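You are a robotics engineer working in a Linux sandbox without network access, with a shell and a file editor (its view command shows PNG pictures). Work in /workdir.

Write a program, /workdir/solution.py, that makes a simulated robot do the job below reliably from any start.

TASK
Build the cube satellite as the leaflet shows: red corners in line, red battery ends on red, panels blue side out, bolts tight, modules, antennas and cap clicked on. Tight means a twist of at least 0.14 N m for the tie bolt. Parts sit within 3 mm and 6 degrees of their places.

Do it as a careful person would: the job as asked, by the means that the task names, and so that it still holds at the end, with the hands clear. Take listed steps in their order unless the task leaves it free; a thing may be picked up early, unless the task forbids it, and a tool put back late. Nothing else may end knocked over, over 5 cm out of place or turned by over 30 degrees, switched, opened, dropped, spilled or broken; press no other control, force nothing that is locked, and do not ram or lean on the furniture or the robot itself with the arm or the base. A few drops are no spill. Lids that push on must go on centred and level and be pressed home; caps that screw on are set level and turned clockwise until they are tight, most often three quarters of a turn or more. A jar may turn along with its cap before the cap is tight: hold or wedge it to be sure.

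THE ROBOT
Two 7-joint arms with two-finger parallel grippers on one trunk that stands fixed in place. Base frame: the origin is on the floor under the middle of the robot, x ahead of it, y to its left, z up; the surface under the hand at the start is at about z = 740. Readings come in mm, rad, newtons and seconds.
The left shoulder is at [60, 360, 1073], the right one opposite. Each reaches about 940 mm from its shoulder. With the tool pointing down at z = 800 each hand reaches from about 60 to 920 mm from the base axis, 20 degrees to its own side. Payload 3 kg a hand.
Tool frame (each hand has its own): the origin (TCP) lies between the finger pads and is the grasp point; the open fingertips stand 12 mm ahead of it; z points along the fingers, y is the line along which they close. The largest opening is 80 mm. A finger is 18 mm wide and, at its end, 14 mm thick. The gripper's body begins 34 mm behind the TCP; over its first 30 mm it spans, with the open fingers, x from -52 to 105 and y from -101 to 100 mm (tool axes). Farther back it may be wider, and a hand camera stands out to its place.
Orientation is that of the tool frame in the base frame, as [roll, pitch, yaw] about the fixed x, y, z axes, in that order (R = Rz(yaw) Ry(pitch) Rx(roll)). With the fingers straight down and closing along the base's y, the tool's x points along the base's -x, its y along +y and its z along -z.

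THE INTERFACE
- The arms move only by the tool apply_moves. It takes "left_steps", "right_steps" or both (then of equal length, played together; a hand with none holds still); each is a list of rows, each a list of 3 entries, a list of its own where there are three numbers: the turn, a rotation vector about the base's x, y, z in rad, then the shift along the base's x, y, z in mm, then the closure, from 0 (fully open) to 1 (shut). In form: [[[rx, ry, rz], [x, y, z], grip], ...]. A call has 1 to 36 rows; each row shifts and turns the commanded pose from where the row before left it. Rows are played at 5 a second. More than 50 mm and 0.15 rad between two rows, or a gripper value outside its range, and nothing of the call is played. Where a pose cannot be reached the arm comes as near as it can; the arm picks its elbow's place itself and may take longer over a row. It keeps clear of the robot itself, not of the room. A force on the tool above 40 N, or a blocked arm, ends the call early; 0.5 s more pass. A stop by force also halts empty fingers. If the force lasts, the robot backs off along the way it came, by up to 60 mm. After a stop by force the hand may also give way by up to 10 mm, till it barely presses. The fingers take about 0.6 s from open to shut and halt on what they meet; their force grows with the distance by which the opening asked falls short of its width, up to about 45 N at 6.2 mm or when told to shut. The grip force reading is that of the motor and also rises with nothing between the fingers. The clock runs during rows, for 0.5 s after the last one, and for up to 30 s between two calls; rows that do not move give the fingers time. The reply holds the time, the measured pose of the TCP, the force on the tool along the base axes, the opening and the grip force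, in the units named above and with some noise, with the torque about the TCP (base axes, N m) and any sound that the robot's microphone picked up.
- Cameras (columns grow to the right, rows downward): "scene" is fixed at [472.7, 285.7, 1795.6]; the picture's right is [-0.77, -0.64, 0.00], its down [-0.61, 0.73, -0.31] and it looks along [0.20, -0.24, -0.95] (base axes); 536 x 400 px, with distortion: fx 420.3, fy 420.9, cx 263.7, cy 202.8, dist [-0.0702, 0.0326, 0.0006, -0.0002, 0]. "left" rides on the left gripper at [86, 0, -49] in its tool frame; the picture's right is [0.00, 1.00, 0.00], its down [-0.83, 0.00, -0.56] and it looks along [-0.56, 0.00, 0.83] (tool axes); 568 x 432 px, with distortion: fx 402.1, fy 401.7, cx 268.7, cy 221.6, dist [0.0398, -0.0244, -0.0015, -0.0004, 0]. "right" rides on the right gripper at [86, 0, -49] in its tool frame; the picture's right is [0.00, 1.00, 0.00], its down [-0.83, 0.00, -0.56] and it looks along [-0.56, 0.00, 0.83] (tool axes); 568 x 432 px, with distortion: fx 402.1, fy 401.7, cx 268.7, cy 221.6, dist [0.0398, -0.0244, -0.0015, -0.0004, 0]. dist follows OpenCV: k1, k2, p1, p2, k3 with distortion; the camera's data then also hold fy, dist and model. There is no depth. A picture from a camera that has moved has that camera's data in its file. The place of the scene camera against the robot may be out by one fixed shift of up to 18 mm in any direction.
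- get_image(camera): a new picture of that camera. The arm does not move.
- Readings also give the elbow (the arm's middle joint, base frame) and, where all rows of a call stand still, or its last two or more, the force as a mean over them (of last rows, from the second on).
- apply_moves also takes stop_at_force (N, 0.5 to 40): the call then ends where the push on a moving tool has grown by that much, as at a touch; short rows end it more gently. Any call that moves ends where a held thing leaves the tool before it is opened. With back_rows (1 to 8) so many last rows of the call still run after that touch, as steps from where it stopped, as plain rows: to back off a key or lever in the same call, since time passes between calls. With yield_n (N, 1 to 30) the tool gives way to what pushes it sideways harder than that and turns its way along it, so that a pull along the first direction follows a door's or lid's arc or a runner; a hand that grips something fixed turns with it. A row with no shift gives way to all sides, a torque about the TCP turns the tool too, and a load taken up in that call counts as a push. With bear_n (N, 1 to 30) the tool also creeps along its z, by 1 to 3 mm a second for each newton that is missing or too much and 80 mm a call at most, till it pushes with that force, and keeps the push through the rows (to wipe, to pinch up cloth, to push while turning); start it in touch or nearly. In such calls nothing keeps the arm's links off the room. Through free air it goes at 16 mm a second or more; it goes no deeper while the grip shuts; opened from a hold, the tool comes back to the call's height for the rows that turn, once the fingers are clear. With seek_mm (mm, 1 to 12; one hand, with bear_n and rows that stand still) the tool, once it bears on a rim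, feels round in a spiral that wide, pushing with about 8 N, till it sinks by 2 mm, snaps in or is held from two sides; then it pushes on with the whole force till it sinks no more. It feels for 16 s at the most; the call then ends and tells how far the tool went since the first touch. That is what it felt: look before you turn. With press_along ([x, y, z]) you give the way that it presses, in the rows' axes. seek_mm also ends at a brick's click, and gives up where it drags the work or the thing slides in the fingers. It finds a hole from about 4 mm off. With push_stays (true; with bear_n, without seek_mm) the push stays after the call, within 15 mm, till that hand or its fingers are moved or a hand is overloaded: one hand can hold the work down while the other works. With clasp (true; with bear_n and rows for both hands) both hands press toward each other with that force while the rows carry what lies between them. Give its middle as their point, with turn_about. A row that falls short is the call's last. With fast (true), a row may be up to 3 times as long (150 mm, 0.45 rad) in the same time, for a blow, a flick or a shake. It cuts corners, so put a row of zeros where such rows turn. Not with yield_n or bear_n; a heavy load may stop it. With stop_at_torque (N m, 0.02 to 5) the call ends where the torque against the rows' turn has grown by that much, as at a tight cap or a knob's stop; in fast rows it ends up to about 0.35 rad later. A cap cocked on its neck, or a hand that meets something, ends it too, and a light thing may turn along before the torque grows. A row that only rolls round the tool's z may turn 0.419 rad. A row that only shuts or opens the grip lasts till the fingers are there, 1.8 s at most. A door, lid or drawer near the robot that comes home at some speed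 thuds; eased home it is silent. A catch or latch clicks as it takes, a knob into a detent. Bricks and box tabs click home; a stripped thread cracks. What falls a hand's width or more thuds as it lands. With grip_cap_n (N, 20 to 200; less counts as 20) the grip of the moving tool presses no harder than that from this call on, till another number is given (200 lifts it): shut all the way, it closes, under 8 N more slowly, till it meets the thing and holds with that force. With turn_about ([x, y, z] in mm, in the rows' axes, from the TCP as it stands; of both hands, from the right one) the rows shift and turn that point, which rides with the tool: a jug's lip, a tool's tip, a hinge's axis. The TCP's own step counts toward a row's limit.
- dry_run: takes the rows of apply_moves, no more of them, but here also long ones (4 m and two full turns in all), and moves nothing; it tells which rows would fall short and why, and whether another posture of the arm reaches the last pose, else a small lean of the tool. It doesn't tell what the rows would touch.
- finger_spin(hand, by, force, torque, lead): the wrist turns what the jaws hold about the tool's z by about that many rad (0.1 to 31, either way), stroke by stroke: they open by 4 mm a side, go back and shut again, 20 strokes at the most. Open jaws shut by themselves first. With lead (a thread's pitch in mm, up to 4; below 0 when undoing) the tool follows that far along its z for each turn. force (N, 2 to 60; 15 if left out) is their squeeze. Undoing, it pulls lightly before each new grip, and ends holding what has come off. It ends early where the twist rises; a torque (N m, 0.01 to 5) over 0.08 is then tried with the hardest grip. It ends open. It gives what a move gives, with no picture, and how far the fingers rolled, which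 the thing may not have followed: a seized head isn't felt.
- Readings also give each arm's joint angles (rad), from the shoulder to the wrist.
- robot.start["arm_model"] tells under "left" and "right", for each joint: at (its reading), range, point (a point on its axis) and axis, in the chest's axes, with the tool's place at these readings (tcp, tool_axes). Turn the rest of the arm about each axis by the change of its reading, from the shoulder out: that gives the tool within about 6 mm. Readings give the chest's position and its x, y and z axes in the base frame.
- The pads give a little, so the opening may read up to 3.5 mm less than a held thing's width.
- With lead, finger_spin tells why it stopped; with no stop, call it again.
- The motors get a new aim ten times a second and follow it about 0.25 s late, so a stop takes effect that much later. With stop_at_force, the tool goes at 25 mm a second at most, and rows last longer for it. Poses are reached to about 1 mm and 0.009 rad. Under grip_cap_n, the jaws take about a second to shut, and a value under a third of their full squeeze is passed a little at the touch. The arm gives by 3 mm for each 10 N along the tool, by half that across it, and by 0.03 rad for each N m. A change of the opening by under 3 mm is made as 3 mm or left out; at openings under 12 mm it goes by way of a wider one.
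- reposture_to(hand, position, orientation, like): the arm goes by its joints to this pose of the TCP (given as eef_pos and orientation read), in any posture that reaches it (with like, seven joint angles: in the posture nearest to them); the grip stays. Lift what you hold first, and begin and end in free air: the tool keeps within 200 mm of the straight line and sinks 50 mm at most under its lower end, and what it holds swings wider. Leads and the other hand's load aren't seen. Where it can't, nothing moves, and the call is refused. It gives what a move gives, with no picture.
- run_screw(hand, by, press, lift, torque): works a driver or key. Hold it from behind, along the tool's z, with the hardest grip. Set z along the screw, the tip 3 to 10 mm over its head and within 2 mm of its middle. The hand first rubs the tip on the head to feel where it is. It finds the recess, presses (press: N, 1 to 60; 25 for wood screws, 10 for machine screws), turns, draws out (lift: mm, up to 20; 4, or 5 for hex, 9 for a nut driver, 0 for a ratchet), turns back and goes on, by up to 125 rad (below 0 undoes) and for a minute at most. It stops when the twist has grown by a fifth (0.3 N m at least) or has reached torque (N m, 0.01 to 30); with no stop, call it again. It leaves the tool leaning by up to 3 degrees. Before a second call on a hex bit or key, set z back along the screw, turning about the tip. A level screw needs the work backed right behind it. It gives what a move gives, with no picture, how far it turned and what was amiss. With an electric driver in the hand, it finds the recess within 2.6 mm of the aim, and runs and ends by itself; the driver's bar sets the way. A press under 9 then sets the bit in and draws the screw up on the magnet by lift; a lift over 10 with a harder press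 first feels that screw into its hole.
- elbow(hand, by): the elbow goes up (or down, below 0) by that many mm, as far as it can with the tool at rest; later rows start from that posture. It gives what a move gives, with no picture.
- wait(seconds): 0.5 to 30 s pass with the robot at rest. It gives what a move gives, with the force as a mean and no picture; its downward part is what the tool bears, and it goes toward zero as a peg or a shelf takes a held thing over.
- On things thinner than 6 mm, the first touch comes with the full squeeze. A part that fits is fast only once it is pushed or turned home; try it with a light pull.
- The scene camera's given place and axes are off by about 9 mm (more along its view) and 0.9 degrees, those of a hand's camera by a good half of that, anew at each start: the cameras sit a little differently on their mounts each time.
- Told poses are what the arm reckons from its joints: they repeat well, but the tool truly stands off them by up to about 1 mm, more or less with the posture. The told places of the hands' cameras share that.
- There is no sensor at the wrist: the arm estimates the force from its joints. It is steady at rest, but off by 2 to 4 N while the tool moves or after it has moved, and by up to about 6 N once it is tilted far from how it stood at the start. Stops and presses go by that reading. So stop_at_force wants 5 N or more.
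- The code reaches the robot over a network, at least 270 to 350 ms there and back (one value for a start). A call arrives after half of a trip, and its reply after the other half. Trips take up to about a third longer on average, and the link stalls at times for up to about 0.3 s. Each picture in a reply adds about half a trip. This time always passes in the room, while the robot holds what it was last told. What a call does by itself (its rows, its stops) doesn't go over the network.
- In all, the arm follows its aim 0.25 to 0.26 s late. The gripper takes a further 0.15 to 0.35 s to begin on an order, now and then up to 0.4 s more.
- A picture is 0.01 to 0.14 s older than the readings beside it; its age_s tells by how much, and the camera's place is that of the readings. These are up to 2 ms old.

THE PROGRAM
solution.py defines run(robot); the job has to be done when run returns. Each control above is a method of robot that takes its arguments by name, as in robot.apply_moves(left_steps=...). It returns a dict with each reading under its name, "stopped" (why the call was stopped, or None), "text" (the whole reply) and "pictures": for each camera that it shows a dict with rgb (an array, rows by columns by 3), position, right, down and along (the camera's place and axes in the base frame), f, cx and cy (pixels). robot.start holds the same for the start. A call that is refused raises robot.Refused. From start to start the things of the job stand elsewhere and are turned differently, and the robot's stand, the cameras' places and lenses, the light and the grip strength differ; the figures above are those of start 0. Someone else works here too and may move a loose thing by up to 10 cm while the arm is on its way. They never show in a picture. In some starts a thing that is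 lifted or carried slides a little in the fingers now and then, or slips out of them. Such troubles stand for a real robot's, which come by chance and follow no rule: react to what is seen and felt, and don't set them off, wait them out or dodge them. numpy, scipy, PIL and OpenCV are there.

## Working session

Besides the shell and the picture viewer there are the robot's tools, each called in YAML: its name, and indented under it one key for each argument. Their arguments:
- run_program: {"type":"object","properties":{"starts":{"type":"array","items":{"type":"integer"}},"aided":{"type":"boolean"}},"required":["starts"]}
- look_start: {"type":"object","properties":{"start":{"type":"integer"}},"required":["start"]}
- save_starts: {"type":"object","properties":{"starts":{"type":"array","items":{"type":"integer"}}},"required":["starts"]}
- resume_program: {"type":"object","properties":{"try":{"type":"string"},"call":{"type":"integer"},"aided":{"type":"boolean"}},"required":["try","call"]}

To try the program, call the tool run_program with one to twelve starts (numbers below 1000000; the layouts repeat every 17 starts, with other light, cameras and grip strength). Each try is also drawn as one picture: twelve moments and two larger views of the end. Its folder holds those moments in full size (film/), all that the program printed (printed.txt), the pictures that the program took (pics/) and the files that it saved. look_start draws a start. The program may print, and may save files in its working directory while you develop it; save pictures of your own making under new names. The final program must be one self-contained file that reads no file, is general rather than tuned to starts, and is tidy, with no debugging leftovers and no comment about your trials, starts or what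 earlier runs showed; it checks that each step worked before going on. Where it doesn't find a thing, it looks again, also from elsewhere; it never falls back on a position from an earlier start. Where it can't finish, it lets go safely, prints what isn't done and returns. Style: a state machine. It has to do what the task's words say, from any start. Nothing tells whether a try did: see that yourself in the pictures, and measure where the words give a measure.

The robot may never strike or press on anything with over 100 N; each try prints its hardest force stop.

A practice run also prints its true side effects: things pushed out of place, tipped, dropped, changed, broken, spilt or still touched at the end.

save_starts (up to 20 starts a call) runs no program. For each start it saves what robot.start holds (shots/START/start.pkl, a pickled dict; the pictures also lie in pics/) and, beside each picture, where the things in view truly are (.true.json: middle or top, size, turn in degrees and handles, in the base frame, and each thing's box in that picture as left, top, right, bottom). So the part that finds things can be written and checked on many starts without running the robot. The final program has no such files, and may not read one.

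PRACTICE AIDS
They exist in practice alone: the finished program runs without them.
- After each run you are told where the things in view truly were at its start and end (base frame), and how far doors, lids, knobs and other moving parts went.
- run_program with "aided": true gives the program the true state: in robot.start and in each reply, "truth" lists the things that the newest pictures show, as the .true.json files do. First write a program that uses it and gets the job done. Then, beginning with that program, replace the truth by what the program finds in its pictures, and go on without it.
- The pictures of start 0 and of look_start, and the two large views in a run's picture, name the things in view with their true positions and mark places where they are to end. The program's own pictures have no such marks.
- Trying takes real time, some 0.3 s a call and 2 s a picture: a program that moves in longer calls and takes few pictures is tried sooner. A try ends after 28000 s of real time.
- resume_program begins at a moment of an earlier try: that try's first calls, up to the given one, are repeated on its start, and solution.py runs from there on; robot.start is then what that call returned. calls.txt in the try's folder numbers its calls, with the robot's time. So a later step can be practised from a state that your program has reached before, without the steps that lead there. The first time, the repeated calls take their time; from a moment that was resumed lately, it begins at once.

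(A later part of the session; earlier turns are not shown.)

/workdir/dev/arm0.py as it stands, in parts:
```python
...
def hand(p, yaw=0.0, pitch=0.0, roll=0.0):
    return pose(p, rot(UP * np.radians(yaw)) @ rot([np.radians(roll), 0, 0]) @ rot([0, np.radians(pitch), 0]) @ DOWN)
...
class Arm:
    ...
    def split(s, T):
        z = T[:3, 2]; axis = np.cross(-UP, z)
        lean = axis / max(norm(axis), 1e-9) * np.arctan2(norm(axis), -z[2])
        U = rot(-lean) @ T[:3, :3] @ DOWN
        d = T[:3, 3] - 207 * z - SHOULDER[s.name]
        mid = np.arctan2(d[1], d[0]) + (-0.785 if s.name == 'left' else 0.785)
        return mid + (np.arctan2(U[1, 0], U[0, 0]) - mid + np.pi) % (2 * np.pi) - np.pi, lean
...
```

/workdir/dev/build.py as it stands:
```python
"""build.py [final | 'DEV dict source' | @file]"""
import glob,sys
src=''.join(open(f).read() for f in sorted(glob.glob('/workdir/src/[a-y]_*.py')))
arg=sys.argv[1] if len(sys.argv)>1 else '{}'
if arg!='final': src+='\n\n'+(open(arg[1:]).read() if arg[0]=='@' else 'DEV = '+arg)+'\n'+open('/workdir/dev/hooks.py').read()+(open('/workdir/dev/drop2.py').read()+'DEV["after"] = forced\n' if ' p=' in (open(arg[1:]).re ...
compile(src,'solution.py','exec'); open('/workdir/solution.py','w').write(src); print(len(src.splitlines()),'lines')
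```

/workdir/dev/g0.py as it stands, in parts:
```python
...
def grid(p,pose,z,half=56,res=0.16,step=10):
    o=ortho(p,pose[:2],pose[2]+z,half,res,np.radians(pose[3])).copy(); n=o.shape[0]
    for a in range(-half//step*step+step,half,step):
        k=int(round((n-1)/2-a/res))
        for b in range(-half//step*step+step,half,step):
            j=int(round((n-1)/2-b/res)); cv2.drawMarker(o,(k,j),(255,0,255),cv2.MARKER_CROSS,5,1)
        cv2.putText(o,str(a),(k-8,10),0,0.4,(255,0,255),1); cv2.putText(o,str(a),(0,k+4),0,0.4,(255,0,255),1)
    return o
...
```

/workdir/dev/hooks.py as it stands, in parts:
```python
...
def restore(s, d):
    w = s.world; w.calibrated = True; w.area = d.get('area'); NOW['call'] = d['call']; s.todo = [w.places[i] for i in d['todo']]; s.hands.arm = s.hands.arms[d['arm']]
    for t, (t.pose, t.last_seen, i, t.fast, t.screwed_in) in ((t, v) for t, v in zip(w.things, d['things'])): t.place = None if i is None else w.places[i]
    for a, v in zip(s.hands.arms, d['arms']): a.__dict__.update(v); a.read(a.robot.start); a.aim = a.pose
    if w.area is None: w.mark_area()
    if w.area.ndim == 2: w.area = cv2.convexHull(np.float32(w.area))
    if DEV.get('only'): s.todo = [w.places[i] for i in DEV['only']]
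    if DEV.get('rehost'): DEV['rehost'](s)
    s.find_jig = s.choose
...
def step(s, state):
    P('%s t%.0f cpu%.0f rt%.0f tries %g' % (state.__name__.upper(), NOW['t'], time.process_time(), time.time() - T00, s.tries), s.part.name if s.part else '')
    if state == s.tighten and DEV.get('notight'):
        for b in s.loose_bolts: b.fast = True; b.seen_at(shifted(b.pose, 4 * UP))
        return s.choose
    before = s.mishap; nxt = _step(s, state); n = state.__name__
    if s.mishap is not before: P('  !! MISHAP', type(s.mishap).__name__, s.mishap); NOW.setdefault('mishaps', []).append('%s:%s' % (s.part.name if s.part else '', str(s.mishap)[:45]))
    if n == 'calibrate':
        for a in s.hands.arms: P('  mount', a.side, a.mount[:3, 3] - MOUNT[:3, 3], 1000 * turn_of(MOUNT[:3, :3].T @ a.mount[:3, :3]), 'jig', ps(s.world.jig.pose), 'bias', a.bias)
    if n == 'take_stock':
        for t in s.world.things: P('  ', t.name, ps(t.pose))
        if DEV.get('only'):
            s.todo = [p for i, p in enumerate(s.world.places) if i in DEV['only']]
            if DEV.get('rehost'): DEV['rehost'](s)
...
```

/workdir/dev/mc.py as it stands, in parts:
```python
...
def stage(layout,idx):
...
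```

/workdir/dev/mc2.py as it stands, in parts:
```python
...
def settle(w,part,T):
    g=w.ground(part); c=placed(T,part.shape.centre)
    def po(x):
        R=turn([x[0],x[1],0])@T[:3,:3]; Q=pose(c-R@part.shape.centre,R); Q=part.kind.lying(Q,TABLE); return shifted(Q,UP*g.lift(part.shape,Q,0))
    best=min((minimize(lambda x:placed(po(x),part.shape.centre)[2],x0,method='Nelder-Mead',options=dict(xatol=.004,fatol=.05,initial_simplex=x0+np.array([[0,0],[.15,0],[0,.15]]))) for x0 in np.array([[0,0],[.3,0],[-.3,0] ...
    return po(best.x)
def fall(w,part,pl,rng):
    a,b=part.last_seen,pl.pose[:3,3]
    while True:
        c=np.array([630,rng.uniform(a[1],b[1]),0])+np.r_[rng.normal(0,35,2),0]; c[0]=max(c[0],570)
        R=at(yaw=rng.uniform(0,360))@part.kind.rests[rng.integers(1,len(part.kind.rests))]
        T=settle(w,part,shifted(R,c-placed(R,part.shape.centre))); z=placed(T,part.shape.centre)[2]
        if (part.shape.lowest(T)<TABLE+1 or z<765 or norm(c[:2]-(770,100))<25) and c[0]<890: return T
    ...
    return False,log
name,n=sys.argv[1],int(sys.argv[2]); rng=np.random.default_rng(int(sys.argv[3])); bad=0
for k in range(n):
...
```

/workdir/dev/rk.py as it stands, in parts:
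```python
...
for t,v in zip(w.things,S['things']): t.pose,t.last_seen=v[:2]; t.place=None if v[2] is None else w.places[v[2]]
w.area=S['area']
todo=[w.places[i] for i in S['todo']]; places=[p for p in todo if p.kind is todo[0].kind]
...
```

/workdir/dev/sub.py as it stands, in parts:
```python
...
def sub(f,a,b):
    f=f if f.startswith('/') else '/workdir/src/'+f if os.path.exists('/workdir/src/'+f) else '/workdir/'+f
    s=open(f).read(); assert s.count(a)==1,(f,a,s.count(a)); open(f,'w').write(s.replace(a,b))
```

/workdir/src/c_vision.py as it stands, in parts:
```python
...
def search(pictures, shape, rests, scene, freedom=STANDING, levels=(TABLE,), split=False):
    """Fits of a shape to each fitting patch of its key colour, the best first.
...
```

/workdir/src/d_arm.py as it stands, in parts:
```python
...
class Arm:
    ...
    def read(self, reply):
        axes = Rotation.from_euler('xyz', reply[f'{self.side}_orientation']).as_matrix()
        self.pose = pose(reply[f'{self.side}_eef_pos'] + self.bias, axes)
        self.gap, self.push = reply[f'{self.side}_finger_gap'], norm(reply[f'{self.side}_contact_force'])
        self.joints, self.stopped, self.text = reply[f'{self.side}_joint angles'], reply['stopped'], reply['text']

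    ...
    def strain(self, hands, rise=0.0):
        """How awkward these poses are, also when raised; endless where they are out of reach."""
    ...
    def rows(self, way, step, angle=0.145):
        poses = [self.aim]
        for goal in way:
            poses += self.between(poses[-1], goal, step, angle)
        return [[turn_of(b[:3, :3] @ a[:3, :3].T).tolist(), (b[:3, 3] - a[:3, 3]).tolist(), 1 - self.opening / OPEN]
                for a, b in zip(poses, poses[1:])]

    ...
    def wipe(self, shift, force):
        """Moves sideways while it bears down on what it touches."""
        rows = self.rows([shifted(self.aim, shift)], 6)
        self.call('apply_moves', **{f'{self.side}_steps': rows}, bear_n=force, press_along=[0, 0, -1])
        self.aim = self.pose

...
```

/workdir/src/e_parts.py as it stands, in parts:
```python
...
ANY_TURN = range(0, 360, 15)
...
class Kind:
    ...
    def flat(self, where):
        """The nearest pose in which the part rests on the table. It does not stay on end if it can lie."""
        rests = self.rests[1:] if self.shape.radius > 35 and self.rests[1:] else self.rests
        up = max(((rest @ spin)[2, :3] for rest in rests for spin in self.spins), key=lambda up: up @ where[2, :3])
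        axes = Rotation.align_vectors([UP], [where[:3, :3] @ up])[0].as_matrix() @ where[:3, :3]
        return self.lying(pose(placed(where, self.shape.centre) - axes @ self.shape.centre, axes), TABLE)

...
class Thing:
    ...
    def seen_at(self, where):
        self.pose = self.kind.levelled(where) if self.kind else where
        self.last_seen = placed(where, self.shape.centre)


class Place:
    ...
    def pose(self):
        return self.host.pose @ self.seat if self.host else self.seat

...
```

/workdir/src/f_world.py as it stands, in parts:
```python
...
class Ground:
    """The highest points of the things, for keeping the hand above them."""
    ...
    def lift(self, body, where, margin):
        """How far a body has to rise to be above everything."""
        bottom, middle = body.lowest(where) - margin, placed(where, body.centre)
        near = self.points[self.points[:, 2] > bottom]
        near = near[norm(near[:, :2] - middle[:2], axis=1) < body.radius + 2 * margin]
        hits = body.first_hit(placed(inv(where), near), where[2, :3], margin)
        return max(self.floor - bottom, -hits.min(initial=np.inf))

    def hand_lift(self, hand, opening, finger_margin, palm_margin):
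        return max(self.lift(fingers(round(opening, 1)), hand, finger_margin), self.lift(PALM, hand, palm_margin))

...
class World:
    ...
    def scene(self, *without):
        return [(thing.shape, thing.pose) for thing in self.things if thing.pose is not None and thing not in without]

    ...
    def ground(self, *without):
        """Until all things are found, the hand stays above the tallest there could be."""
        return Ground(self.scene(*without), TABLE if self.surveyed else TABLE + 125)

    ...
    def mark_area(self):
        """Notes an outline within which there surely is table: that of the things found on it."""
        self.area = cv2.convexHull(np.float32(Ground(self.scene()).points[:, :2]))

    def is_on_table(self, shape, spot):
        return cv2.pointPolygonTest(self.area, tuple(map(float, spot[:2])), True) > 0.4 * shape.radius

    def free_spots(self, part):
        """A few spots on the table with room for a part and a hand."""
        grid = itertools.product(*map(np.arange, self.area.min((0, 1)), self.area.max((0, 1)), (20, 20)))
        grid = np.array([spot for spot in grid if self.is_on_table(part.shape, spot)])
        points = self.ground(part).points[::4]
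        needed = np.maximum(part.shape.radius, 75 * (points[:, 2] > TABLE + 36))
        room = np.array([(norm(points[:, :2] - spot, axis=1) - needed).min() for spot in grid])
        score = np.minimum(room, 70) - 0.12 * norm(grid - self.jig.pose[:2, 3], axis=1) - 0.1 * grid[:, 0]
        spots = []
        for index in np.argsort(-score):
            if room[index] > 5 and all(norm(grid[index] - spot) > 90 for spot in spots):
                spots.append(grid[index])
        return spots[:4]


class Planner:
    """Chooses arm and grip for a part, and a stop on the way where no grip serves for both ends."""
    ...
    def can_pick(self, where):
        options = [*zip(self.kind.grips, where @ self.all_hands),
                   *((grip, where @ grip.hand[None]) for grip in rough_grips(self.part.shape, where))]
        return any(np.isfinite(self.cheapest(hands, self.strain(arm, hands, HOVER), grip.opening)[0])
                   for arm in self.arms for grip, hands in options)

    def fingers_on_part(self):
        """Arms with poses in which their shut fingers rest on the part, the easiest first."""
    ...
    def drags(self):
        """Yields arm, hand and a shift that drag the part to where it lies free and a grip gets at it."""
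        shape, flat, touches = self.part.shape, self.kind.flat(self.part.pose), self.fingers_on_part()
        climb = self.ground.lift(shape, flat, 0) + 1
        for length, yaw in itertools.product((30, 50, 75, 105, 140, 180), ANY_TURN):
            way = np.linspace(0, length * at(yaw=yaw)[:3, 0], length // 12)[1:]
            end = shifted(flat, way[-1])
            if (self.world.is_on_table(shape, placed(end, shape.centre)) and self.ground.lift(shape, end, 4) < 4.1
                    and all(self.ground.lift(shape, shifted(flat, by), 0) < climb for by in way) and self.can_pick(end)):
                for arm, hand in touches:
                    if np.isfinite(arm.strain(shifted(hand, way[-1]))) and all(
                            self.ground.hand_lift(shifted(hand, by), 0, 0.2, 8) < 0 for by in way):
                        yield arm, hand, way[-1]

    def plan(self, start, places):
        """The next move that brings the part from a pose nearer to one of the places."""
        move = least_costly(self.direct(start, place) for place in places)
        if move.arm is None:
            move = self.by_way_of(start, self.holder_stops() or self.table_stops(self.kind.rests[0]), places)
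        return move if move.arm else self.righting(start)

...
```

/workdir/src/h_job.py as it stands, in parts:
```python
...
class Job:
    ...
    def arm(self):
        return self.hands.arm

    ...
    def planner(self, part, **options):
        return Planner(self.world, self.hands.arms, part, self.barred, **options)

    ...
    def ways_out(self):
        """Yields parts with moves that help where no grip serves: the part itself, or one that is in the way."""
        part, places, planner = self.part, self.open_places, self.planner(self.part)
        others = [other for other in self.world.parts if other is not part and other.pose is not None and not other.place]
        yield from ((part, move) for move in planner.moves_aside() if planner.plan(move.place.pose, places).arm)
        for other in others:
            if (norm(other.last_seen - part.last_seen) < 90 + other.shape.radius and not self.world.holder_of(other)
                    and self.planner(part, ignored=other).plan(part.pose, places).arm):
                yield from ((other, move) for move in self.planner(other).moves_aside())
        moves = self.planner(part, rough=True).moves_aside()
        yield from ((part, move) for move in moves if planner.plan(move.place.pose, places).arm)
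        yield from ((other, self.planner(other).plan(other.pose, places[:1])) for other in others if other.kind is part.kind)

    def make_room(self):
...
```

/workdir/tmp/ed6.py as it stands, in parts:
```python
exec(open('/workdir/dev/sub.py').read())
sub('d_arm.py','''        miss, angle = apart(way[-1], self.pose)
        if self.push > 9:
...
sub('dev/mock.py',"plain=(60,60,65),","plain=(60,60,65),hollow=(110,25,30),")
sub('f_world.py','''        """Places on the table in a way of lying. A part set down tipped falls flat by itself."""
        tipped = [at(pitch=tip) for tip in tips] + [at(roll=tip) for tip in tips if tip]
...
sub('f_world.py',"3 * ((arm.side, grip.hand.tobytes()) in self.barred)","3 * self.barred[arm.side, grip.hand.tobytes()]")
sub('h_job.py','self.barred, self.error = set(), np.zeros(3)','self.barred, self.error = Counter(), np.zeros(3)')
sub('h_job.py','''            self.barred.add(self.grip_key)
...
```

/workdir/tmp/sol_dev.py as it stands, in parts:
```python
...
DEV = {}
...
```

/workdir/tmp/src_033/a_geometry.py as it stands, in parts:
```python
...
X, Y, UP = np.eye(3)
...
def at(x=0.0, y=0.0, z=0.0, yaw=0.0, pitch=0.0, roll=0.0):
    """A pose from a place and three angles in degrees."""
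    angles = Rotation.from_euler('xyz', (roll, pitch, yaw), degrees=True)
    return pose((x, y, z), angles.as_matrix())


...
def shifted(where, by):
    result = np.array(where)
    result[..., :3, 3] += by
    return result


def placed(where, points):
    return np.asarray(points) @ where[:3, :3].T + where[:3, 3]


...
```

```bash
cd /workdir && python3 - <<'E'
import re,glob
for d in sorted(glob.glob('runs/033_start1*')+glob.glob('runs/035_start1*')):
    L=open(d+'/out.txt').read().split('\n')
    for i,l in enumerate(L):
        if 'MISHAP Slip' in l:
            st=next(m for m in L[i::-1] if m[:1].isupper()); pk=next(m for m in L[i::-1] if m.startswith('  held'))
            r=next(m for m in L[i:] if m.startswith('  rests'))
            t0=int(re.search(r' t(\d+)',next(m for m in L[i::-1] if m.startswith('PICK')))[1]); t1=int(re.search(r' t(\d+)',L[i+1])[1])
            print(d[5:],st.split()[0],st.split()[-1],'from',re.search(r'\((\S+ \S+)',pk)[1],'stop at',re.search(r'n\d+ \((\S+ \S+ \S+)',L[i-1])[1],'dt',t1-t0,'->',re.search(r'\(.*?\)',r)[0])
E
```

```text
033_start104 BRING cell from 609.2 -69.0 stop at 631.1 100.3 780.1 dt 12 -> (631.5 99.7 749.0 y0.4 t90.0)
033_start104 BRING antenna from 730.5 -244.9 stop at 650.4 33.6 852.8 dt 13 -> (656.9 3.3 740.0 y6.1 t0.2)
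033_start105 BRING antenna from 729.7 -245.1 stop at 650.3 31.3 852.9 dt 12 -> (640.6 -8.7 746.8 y14.7 t86.2)
033_start106 CARRY panel from 822.2 -123.7 stop at 820.0 -165.2 909.1 dt 12 -> (713.0 -161.0 831.0 y-179.6 t179.4)
033_start108 CARRY plate from 802.4 456.3 stop at 790.9 337.3 806.8 dt 10 -> (797.0 388.9 740.0 y-13.5 t0.1)
033_start110 CARRY deck from 645.2 447.8 stop at 689.1 359.5 801.7 dt 10 -> (657.3 416.3 740.0 y1.0 t0.1)
033_start110 BRING module from 616.0 -194.1 stop at 624.0 9.4 810.6 dt 12 -> (672.4 -8.4 748.0 y122.7 t89.9)
035_start113 BRING panel from 868.9 -216.0 stop at 807.9 -214.3 846.4 dt 9 -> (868.3 -214.8 749.3 y0.0 t8.9)
035_start113 BRING bolt from 730.2 -137.7 stop at 629.2 -4.2 875.2 dt 14 -> (614.8 -3.2 743.7 y17.7 t83.4)
035_start113 CARRY bolt from 575.0 302.5 stop at 630.9 374.7 769.2 dt 9 -> (575.1 321.1 742.7 y100.6 t86.1)
035_start113 BRING antenna from 729.8 -284.6 stop at 629.3 -69.9 816.8 dt 15 -> (630.8 -78.4 753.7 y-3.7 t91.2)
035_start114 BRING cell from 609.1 -70.0 stop at 630.3 15.0 835.1 dt 12 -> (635.0 2.1 748.9 y1.7 t90.0)
035_start114 CARRY panel from 868.7 -216.4 stop at 720.9 100.4 935.1 dt 20 -> (710.3 101.8 755.2 y-0.9 t100.1)
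035_start118 CARRY deck from 877.3 263.5 stop at 872.5 231.9 834.5 dt 9 -> (878.6 262.7 739.8 y11.6 t0.2)
035_start118 BRING panel from 821.0 -217.0 stop at 626.4 -217.1 838.3 dt 12 -> (624.0 -191.7 741.2 y162.7 t90.0)
035_start118 CARRY panel from 869.0 -125.3 stop at 672.0 -68.9 910.3 dt 15 -> (681.7 -5.0 750.1 y167.7 t91.1)
035_start124 BRING cell from 609.3 -69.5 stop at 629.2 34.7 809.8 dt 12 -> (630.2 21.3 749.0 y0.1 t90.0)
```

```bash
cd /workdir && python3 - <<'E'
exec(open('/workdir/dev/sub.py').read())
sub('f_world.py','''        """A few spots on the table with room for a part and a hand."""''','''        """A few spots on the table with room for a part and a hand, some for each arm."""''')
sub('f_world.py','''        spots = []
        for index in np.argsort(-score):
            if room[index] > 5 and all(norm(grid[index] - spot) > 90 for spot in spots):
                spots.append(grid[index])
        return spots[:4]
''','''        spots, to_the_left = [], []
        for index in np.argsort(-score):
            side = grid[index, 1] > self.jig.pose[1, 3] + 100
            if room[index] > 5 and to_the_left.count(side) < 2 and all(norm(grid[index] - spot) > 90 for spot in spots):
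                spots.append(grid[index])
                to_the_left.append(side)
        return spots
''')
s=open('dev/mc2.py').read()
s=s.replace("c=np.array([630,rng.uniform(a[1],b[1]),0])+np.r_[rng.normal(0,35,2),0]; c[0]=max(c[0],570)","""c=np.array([630,rng.uniform(a[1],b[1]),0]) if len(sys.argv)<5 else np.array([rng.uniform(630,a[0]),a[1],0]) if sys.argv[4]=='out' else np.array([rng.uniform(630,b[0]),b[1],0])
        c=c+np.r_[rng.normal(0,30,2),0]; c[0]=max(c[0],570)""")
open('dev/mc2.py','w').write(s)
E
sed -i "s/^w.area=S\['area'\]//" dev/rk.py; python3 dev/rk.py 034_start101 443 | grep "^spots\|^can"; (timeout 500 python3 dev/mc2.py panel 24 1 out > tmp/mc_a.txt 2>&1 & timeout 500 python3 dev/mc2.py panel 24 2 in > tmp/mc_b.txt 2>&1; wait); grep -h "FAIL\|failed\|Error\|drag" tmp/mc_a.txt | cut -c1-170; wc -l tmp/mc_a.txt; grep -h "FAIL\|failed\|Error\|drag" tmp/mc_b.txt | cut -c1-170; wc -l tmp/mc_b.txt
```

```text
can_pick True aside 20 drag None
spots [array([610.14, 267.11]), array([710.14, 307.11]), array([610.14, 127.11]), array([ 610.14, -192.89])] [9]
FAIL 9 [ 798. -137.  756.] up [ 0.96 -0.25 -0.16] dir -121 ['other'] 2s
FAIL 8 [ 792. -249.  753.] up [ 0.94  0.35 -0.  ] dir 100 ['aside other holder', 'other', 'other'] 3s
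FAIL 8 [ 788. -213.  752.] up [-0.95  0.31  0.01] dir -89 [] 2s
FAIL 7 [ 812. -114.  760.] up [ 0.92 -0.37 -0.14] dir -109 ['other'] 2s
ok   10 [ 702. -248.  772.] up [ 0.58  0.82 -0.06] dir 128 ['drag [-53.  53.]', 'aside (664 308 741 y40 t90)', 'final l47>43'] 2s
ok   8 [ 749. -189.  782.] up [ 0.24 -0.06  0.97] dir 140 ['aside other holder', 'other', 'other', 'drag [-101.   27.]', 'aside (656 292 741 y16 t90)', 'final l47>43'] 3s
FAIL 10 [ 827. -193.  761.] up [1. 0. 0.] dir 97 [] 1s
FAIL 7 [ 815. -104.  761.] up [-1.   -0.01  0.  ] dir 59 ['other'] 1s
ok   8 [ 705. -190.  776.] up [ 0.   -1.    0.01] dir -38 ['drag [-48.  13.]', 'final l40>50'] 1s
FAIL 8 [ 776. -236.  756.] up [-0.95  0.31 -0.  ] dir -48 ['aside other holder', 'other', 'other'] 2s
FAIL 9 [ 859. -113.  761.] up [1. 0. 0.] dir -109 ['other'] 1s
ok   10 [ 685. -237.  753.] up [0.97 0.08 0.22] dir -87 ['drag [-74.  74.]', 'aside (557 239 741 y-177 t90)', 'final l47>43'] 4s
FAIL 9 [759. -78. 773.] up [ 0.41 -0.91  0.  ] dir 82 ['other'] 2s
FAIL 8 [ 793. -246.  754.] up [-0.96 -0.28  0.08] dir 74 [] 2s
failed 10 of 24
25 tmp/mc_a.txt
ok   10 [680.  62. 766.] up [0.71 0.7  0.  ] dir 57 ['drag [-35.  35.]', 'final l47>43'] 2s
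ok   7 [684. 156. 758.] up [ 0.88  0.48 -0.  ] dir 99 ['other', 'drag [-30.   0.]', 'final l40>50'] 3s
FAIL 8 [864.  51. 765.] up [-0.73  0.68  0.  ] dir 39 ['aside other holder', 'other', 'other'] 2s
FAIL 8 [850.  77. 770.] up [-0.71  0.    0.71] dir 179 [] 2s
ok   7 [686. 151. 770.] up [-0.55  0.84  0.  ] dir -59 ['other', 'drag [-43.  25.]', 'aside (568 286 741 y-14 t90)', 'final l40>50'] 5s
FAIL 8 [883. 108. 747.] up [-0.99  0.06  0.1 ] dir 146 [] 1s
ok   10 [598. -19. 749.] up [ 0.98  0.22 -0.  ] dir 43 ['drag [25. 43.]', 'aside (575 282 741 y178 t90)', 'final l47>43'] 6s
ok   9 [717.  78. 793.] up [-0.07  0.76 -0.65] dir -101 ['other', 'drag [-91.  52.]', 'final l40>50'] 2s
ok   8 [669. 105. 751.] up [ 0.96 -0.27  0.  ] dir -48 ['aside other holder', 'other', 'other', 'drag [-29.   8.]', 'aside (567 261 741 y177 t90)', 'final l47>43'] 7s
ok   10 [665.  64. 748.] up [-0.99  0.09  0.08] dir -48 ['drag [-26.  15.]', 'final l40>50'] 2s
ok   7 [716. 141. 784.] up [-0.05  0.97  0.25] dir -84 ['other', 'drag [-72.  19.]', 'final l40>50'] 1s
failed 3 of 24
25 tmp/mc_b.txt
```

```bash
cd /workdir && grep -n "area" tmp/src_033/f_world.py; python3 - <<'E'
exec(open('/workdir/dev/sub.py').read())
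sub('f_world.py','''        """Notes an outline within which there surely is table: that of the things found on it."""
        self.area = cv2.convexHull(np.float32(Ground(self.scene()).points[:, :2]))

    def is_on_table(self, shape, spot):
        return cv2.pointPolygonTest(self.area, tuple(map(float, spot[:2])), True) > 0.4 * shape.radius
''','''        """Notes two corners between which there is table: those of a rectangle round the things found on it."""
        points = Ground(self.scene()).points[:, :2]
        self.area = np.array([points.min(0), points.max(0)])

    def is_on_table(self, shape, spot):
        return min(*(spot[:2] - self.area[0]), *(self.area[1] - spot[:2])) > 0.4 * shape.radius
''')
sub('f_world.py',"*map(np.arange, self.area.min((0, 1)), self.area.max((0, 1)), (20, 20))","*map(np.arange, *self.area, (20, 20))")
s=open('dev/hooks.py').read()
s=s.replace("    if w.area.ndim == 2: w.area = cv2.convexHull(np.float32(w.area))\n","    w.area = np.array([w.area.reshape(-1, 2).min(0), w.area.reshape(-1, 2).max(0)])\n")
open('dev/hooks.py','w').write(s)
E
(timeout 500 python3 dev/mc2.py panel 30 1 out > tmp/mc_a.txt 2>&1 & timeout 500 python3 dev/mc2.py panel 30 3 out > tmp/mc_b.txt 2>&1; wait); grep -h "FAIL\|failed\|Error\|drag" tmp/mc_a.txt tmp/mc_b.txt | cut -c1-170
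```

```text
70:        self.calibrated, self.area = False, None
74:        return self.area is not None
117:    def mark_area(self):
122:        self.area = np.array([spot for spot in grid if cv2.pointPolygonTest(hull, tuple(map(float, spot)), True) > -25])
126:        grid, points = self.area, self.ground(part).points[::4]
FAIL 9 [ 798. -137.  756.] up [ 0.96 -0.25 -0.16] dir -121 ['other'] 2s
ok   8 [ 792. -249.  753.] up [ 0.94  0.35 -0.  ] dir 100 ['aside other holder', 'other', 'other', 'drag [ 19. -72.]', 'aside (646 121 741 y10 t90)', 'final l47>43'] 4s
FAIL 8 [ 788. -213.  752.] up [-0.95  0.31  0.01] dir -89 [] 1s
FAIL 7 [ 812. -114.  760.] up [ 0.92 -0.37 -0.14] dir -109 ['other'] 2s
ok   10 [ 702. -248.  772.] up [ 0.58  0.82 -0.06] dir 128 ['drag [-53.  53.]', 'aside (664 308 741 y40 t90)', 'final l47>43'] 2s
ok   8 [ 749. -189.  782.] up [ 0.24 -0.06  0.97] dir 140 ['aside other holder', 'other', 'other', 'drag [-101.   27.]', 'aside (636 252 741 y16 t90)', 'final l47>43'] 4s
FAIL 10 [ 827. -193.  761.] up [1. 0. 0.] dir 97 [] 1s
FAIL 7 [ 815. -104.  761.] up [-1.   -0.01  0.  ] dir 59 ['other'] 2s
ok   8 [ 705. -190.  776.] up [ 0.   -1.    0.01] dir -38 ['drag [-48.  13.]', 'final l40>50'] 2s
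FAIL 8 [ 776. -236.  756.] up [-0.95  0.31 -0.  ] dir -48 ['aside other holder', 'other', 'other'] 3s
FAIL 9 [ 859. -113.  761.] up [1. 0. 0.] dir -109 ['other'] 1s
ok   10 [ 685. -237.  753.] up [0.97 0.08 0.22] dir -87 ['drag [-72.  19.]', 'aside (640 103 741 y3 t90)', 'final l47>43'] 4s
FAIL 9 [759. -78. 773.] up [ 0.41 -0.91  0.  ] dir 82 ['other'] 2s
FAIL 8 [ 793. -246.  754.] up [-0.96 -0.28  0.08] dir 74 [] 1s
FAIL 9 [ 766. -137.  767.] up [-0.68 -0.73 -0.  ] dir -83 ['other'] 2s
ok   10 [ 631. -191.  741.] up [1. 0. 0.] dir -74 ['drag [-8. 29.]', 'aside (648 -232 741 y16 t90)', 'final l47>43'] 4s
ok   9 [ 650. -119.  748.] up [-0.98  0.18 -0.03] dir -9 ['other', 'drag [-35. -35.]', 'aside (654 274 741 y171 t90)', 'final l40>50'] 4s
FAIL 9 [ 772. -141.  763.] up [-0.77 -0.64  0.  ] dir -91 ['other'] 3s
ok   10 [ 695. -211.  764.] up [-0.76 -0.65  0.  ] dir 109 ['drag [-65.  37.]', 'final l40>50'] 3s
failed 11 of 30
ok   8 [ 720. -236.  783.] up [-0.07  0.98 -0.21] dir -83 ['drag [-101.   27.]', 'final l40>50'] 1s
ok   10 [ 691. -187.  765.] up [ 0.73 -0.68 -0.  ] dir -75 ['drag [-72.  19.]', 'aside (641 -198 741 y15 t90)', 'final l47>43'] 3s
FAIL 7 [ 768. -209.  764.] up [ 0.77 -0.64  0.  ] dir 80 ['other'] 2s
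FAIL 7 [ 795. -103.  755.] up [ 0.96  0.26 -0.12] dir 114 ['other'] 2s
ok   8 [ 714. -244.  775.] up [-0.3  -0.95 -0.03] dir 104 ['aside other holder', 'other', 'other', 'drag [-91.  52.]', 'aside (668 60 741 y150 t90)', 'final l40>50'] 4s
ok   10 [ 710. -231.  773.] up [ 0.4   0.92 -0.  ] dir 104 ['drag [-91.  52.]', 'aside (556 71 741 y-166 t90)', 'final l47>43'] 3s
ok   10 [ 682. -205.  764.] up [-0.76 -0.65 -0.  ] dir 77 ['drag [-48.  13.]', 'final l47>43'] 2s
FAIL 9 [ 831. -114.  761.] up [1. 0. 0.] dir 74 ['other'] 2s
FAIL 9 [ 767. -118.  777.] up [-0.73  0.45  0.51] dir 133 ['other'] 2s
ok   9 [ 683. -134.  765.] up [ 0.89 -0.39 -0.25] dir -90 ['other', 'drag [-72. -19.]', 'aside (640 99 741 y-3 t90)', 'final l47>43'] 5s
ok   7 [ 703. -119.  786.] up [-0.51  0.64 -0.57] dir -120 ['other', 'aside other holder', 'other', 'other', 'drag [-53. -53.]', 'aside (647 112 741 y178 t90)', 'final l4
ok   7 [ 653. -138.  747.] up [-0.99 -0.17 -0.  ] dir -120 ['other', 'drag [-15. -26.]', 'aside (662 111 741 y-165 t90)', 'final l40>50'] 4s
ok   8 [ 682. -142.  769.] up [-0.62 -0.78  0.  ] dir 53 ['drag [-43. -25.]', 'aside (586 89 741 y8 t90)', 'final l40>50'] 3s
ok   7 [ 760. -187.  770.] up [-0.54 -0.84  0.  ] dir -119 ['other', 'drag [-127. -127.]', 'final l40>50'] 2s
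failed 4 of 30
```

View /workdir/runs/035_start114/film.png

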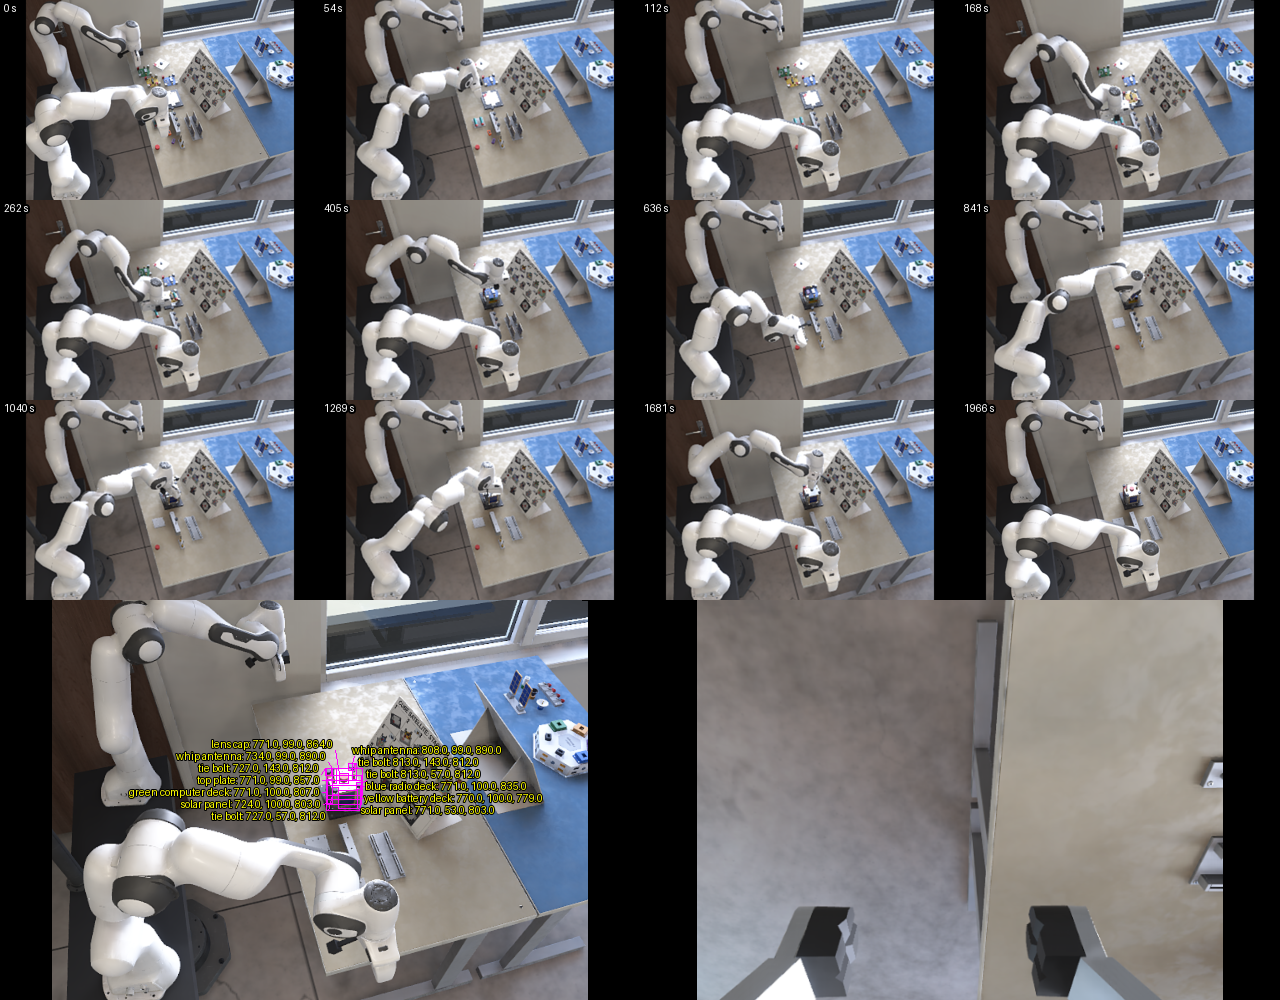

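```bash
cd /workdir && cat > dev/dr.py <<'E'
src=open('/workdir/dev/mc2.py').read(); exec(src[:src.rindex("name,n=sys.argv")])
sys.argv=['','','','','out']
print([ (k,stage(k,10)[0].area.round().ravel().tolist()) for k in range(0,17,3)])
for c,up,d in (((827,-193),0,97),((788,-213),0,-89),((768,-209),0,80),((812,-114),0,-109),((795,-103),0,114),((767,-118),0,133)):
    w,arms,part,pl=stage(3,10); w.area[0,1]=-420
    R=at(yaw=d)@part.kind.rests[1]; R=at(yaw=d-np.degrees(np.arctan2(R[1,2],R[0,2])))@R
    T=settle(w,part,shifted(R,np.r_[c,0]-placed(R,part.shape.centre))); part.seen_at(T)
    s=Planner(w,arms,part,Counter()); shape,flat,touches=part.shape,s.kind.flat(T),s.fingers_on_part()
    climb=s.ground.lift(shape,flat,0)+1; C=Counter()
    for length,yaw in itertools.product((30,50,75,105,140,180),ANY_TURN):
        way=np.linspace(0,length*at(yaw=yaw)[:3,0],length//12)[1:]; end=shifted(flat,way[-1])
        why='table' if not w.is_on_table(shape,placed(end,shape.centre)) else 'free' if s.ground.lift(shape,end,4)>=4.1 else 'climb' if not all(s.ground.lift(shape,shifted(flat,by),0)<climb for by in way) else 'pick' if not s.can_pick(end) else 'hand' if not any(np.isfinite(a.strain(shifted(h,way[-1]))) and all(s.ground.hand_lift(shifted(h,by),0,.2,8)<0 for by in way) for a,h in touches) else 'OK'
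        C[why]+=1
    print(c,d,placed(T,shape.centre).round(),T[2,:3].round(2),'touches',len(touches),dict(C))
E
python3 dev/dr.py
```

```text
[(0, [569.0, -381.0, 879.0, 479.0]), (3, [561.0, -329.0, 879.0, 529.0]), (6, [582.0, -299.0, 879.0, 522.0]), (9, [568.0, -364.0, 915.0, 539.0]), (12, [556.0, -299.0, 879.0, 542.0]), (15, [592.0, -351.0, 997.0, 533.0])]
(827, -193) 97 [ 827. -193.  761.] [-1.  0.  0.] touches 65 {'free': 90, 'table': 47, 'OK': 4, 'climb': 3}
(788, -213) -89 [ 788. -213.  752.] [-0.95  0.31  0.  ] touches 31 {'free': 101, 'table': 28, 'OK': 6, 'climb': 8, 'pick': 1}
(768, -209) 80 [ 768. -209.  764.] [-0.76  0.65 -0.  ] touches 3 {'free': 108, 'table': 21, 'pick': 3, 'hand': 11, 'OK': 1}
(812, -114) -109 [ 812. -114.  760.] [-0.91  0.39 -0.13] touches 27 {'free': 104, 'table': 39, 'climb': 1}
(795, -103) 114 [ 795. -103.  755.] [-0.96 -0.27 -0.12] touches 9 {'free': 113, 'table': 30, 'climb': 1}
(767, -118) 133 [ 767. -118.  776.] [-0.75  0.35  0.57] touches 0 {'free': 122, 'table': 19, 'hand': 3}
```

```bash
cd /workdir && python3 - <<'E'
exec(open('/workdir/dev/sub.py').read())
sub('f_world.py','''        """Notes two corners between which there is table: those of a rectangle round the things found on it."""
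        points = Ground(self.scene()).points[:, :2]
''','''        """Notes two corners between which there is table: it bears the things, and stands about midway before us."""
        points = np.vstack([Ground(self.scene()).points[:, :2] * (1, side) for side in (1, -0.85)])
''')
sub('f_world.py',"itertools.product((30, 50, 75, 105, 140, 180), ANY_TURN)","itertools.product((30, 50, 75, 105, 140, 180, 220, 260), ANY_TURN)")
sub('d_arm.py',"rows = self.rows([shifted(self.aim, shift)], 6)","rows = self.rows([shifted(self.aim, shift)], 7.5)")
E
(timeout 550 python3 dev/mc2.py panel 40 1 out > tmp/mc_a.txt 2>&1 & timeout 550 python3 dev/mc2.py bolt 40 3 out > tmp/mc_b.txt 2>&1; wait); grep -h "FAIL\|failed\|Error" tmp/mc_a.txt tmp/mc_b.txt | cut -c1-170
```

```text
FAIL 8 [ 788. -213.  752.] up [-0.95  0.31  0.01] dir -89 [] 2s
FAIL 7 [ 815. -104.  761.] up [-1.   -0.01  0.  ] dir 59 ['other'] 2s
FAIL 8 [ 776. -236.  756.] up [-0.95  0.31 -0.  ] dir -48 ['aside other holder', 'other', 'other'] 3s
FAIL 9 [759. -78. 773.] up [ 0.41 -0.91  0.  ] dir 82 ['other'] 3s
FAIL 9 [ 766. -137.  767.] up [-0.68 -0.73 -0.  ] dir -83 ['other'] 3s
FAIL 9 [ 772. -141.  763.] up [-0.77 -0.64  0.  ] dir -91 ['other'] 3s
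failed 6 of 40
FAIL 12 [748.  17. 751.] up [-0.    1.   -0.03] dir -5 ['other', 'other', 'other'] 15s
failed 1 of 40
```

```bash
cd /workdir && python3 - <<'E'
exec(open('/workdir/dev/sub.py').read())
sub('h_job.py','''        yield from ((other, self.planner(other).plan(other.pose, places[:1])) for other in others if other.kind is part.kind)
''','''        for some, other in itertools.product((places[:1], places[1:]), others):
            if some and other.kind is part.kind:
                yield other, self.planner(other).plan(other.pose, some)
''')
s=open('dev/hooks.py').read()
s=s.replace("""        for b in s.loose_bolts: b.fast = True; b.seen_at(shifted(b.pose, 4 * UP))
        return s.choose
""","""        skip = [b for b in s.loose_bolts if DEV['notight'] != 2 or b.pose[0, 3] < 800 or b.pose[1, 3] > 80]
        for b in skip: b.fast = True; b.seen_at(shifted(b.pose, 4 * UP))
        if skip: return s.choose
""")
open('dev/hooks.py','w').write(s)
E
(timeout 550 python3 dev/mc2.py panel 40 1 out > tmp/mc_a.txt 2>&1 & timeout 550 python3 dev/mc2.py bolt 40 5 in > tmp/mc_b.txt 2>&1; wait); grep -h "FAIL\|failed\|Error" tmp/mc_a.txt tmp/mc_b.txt | cut -c1-170; python3 dev/build.py 'dict(notight=2, rows=(2, 48), p=dict(panel=.4, bolt=.4))'
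```

```text
FAIL 8 [ 788. -213.  752.] up [-0.95  0.31  0.01] dir -89 ['other', 'other', 'drag [  -0. -105.]', 'drag [30.  0.]', 'drag [30.  0.]', 'drag [-29.   8.]', 'drag [30.  0.]
FAIL 7 [ 815. -104.  761.] up [-1.   -0.01  0.  ] dir 59 ['other', 'other', 'other', 'drag [  -0. -220.]', 'drag [30.  0.]', 'drag [-30.   0.]', 'drag [30.  0.]', 'drag [
FAIL 8 [ 776. -236.  756.] up [-0.95  0.31 -0.  ] dir -48 ['aside other holder', 'other', 'other'] 3s
FAIL 9 [759. -78. 773.] up [ 0.41 -0.91  0.  ] dir 82 ['other'] 3s
FAIL 8 [ 793. -246.  754.] up [-0.96 -0.28  0.08] dir 74 ['other', 'other', 'drag [ -0. -75.]', 'drag [30.  0.]', 'drag [30.  0.]', 'drag [-29.   8.]', 'drag [-29.   8.]'
FAIL 9 [ 766. -137.  767.] up [-0.68 -0.73 -0.  ] dir -83 ['other'] 3s
FAIL 9 [ 772. -141.  763.] up [-0.77 -0.64  0.  ] dir -91 ['other'] 3s
failed 7 of 40
FAIL 14 [701.  70. 754.] up [-0.    0.99  0.14] dir -67 ['other'] 10s
FAIL 12 [712. 114. 756.] up [0.   1.   0.09] dir -98 ['other', 'other', 'other'] 18s
FAIL 14 [733.  45. 759.] up [-0.    0.98  0.19] dir -9 ['other'] 9s
FAIL 14 [692.  67. 752.] up [0.   0.99 0.17] dir 74 ['other'] 9s
FAIL 12 [825. 133. 756.] up [0.   0.98 0.17] dir 93 ['other', 'other', 'other'] 5s
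FAIL 15 [698. 115. 752.] up [-0.    0.99  0.17] dir -82 [] 11s
failed 6 of 40
2195 lines
```

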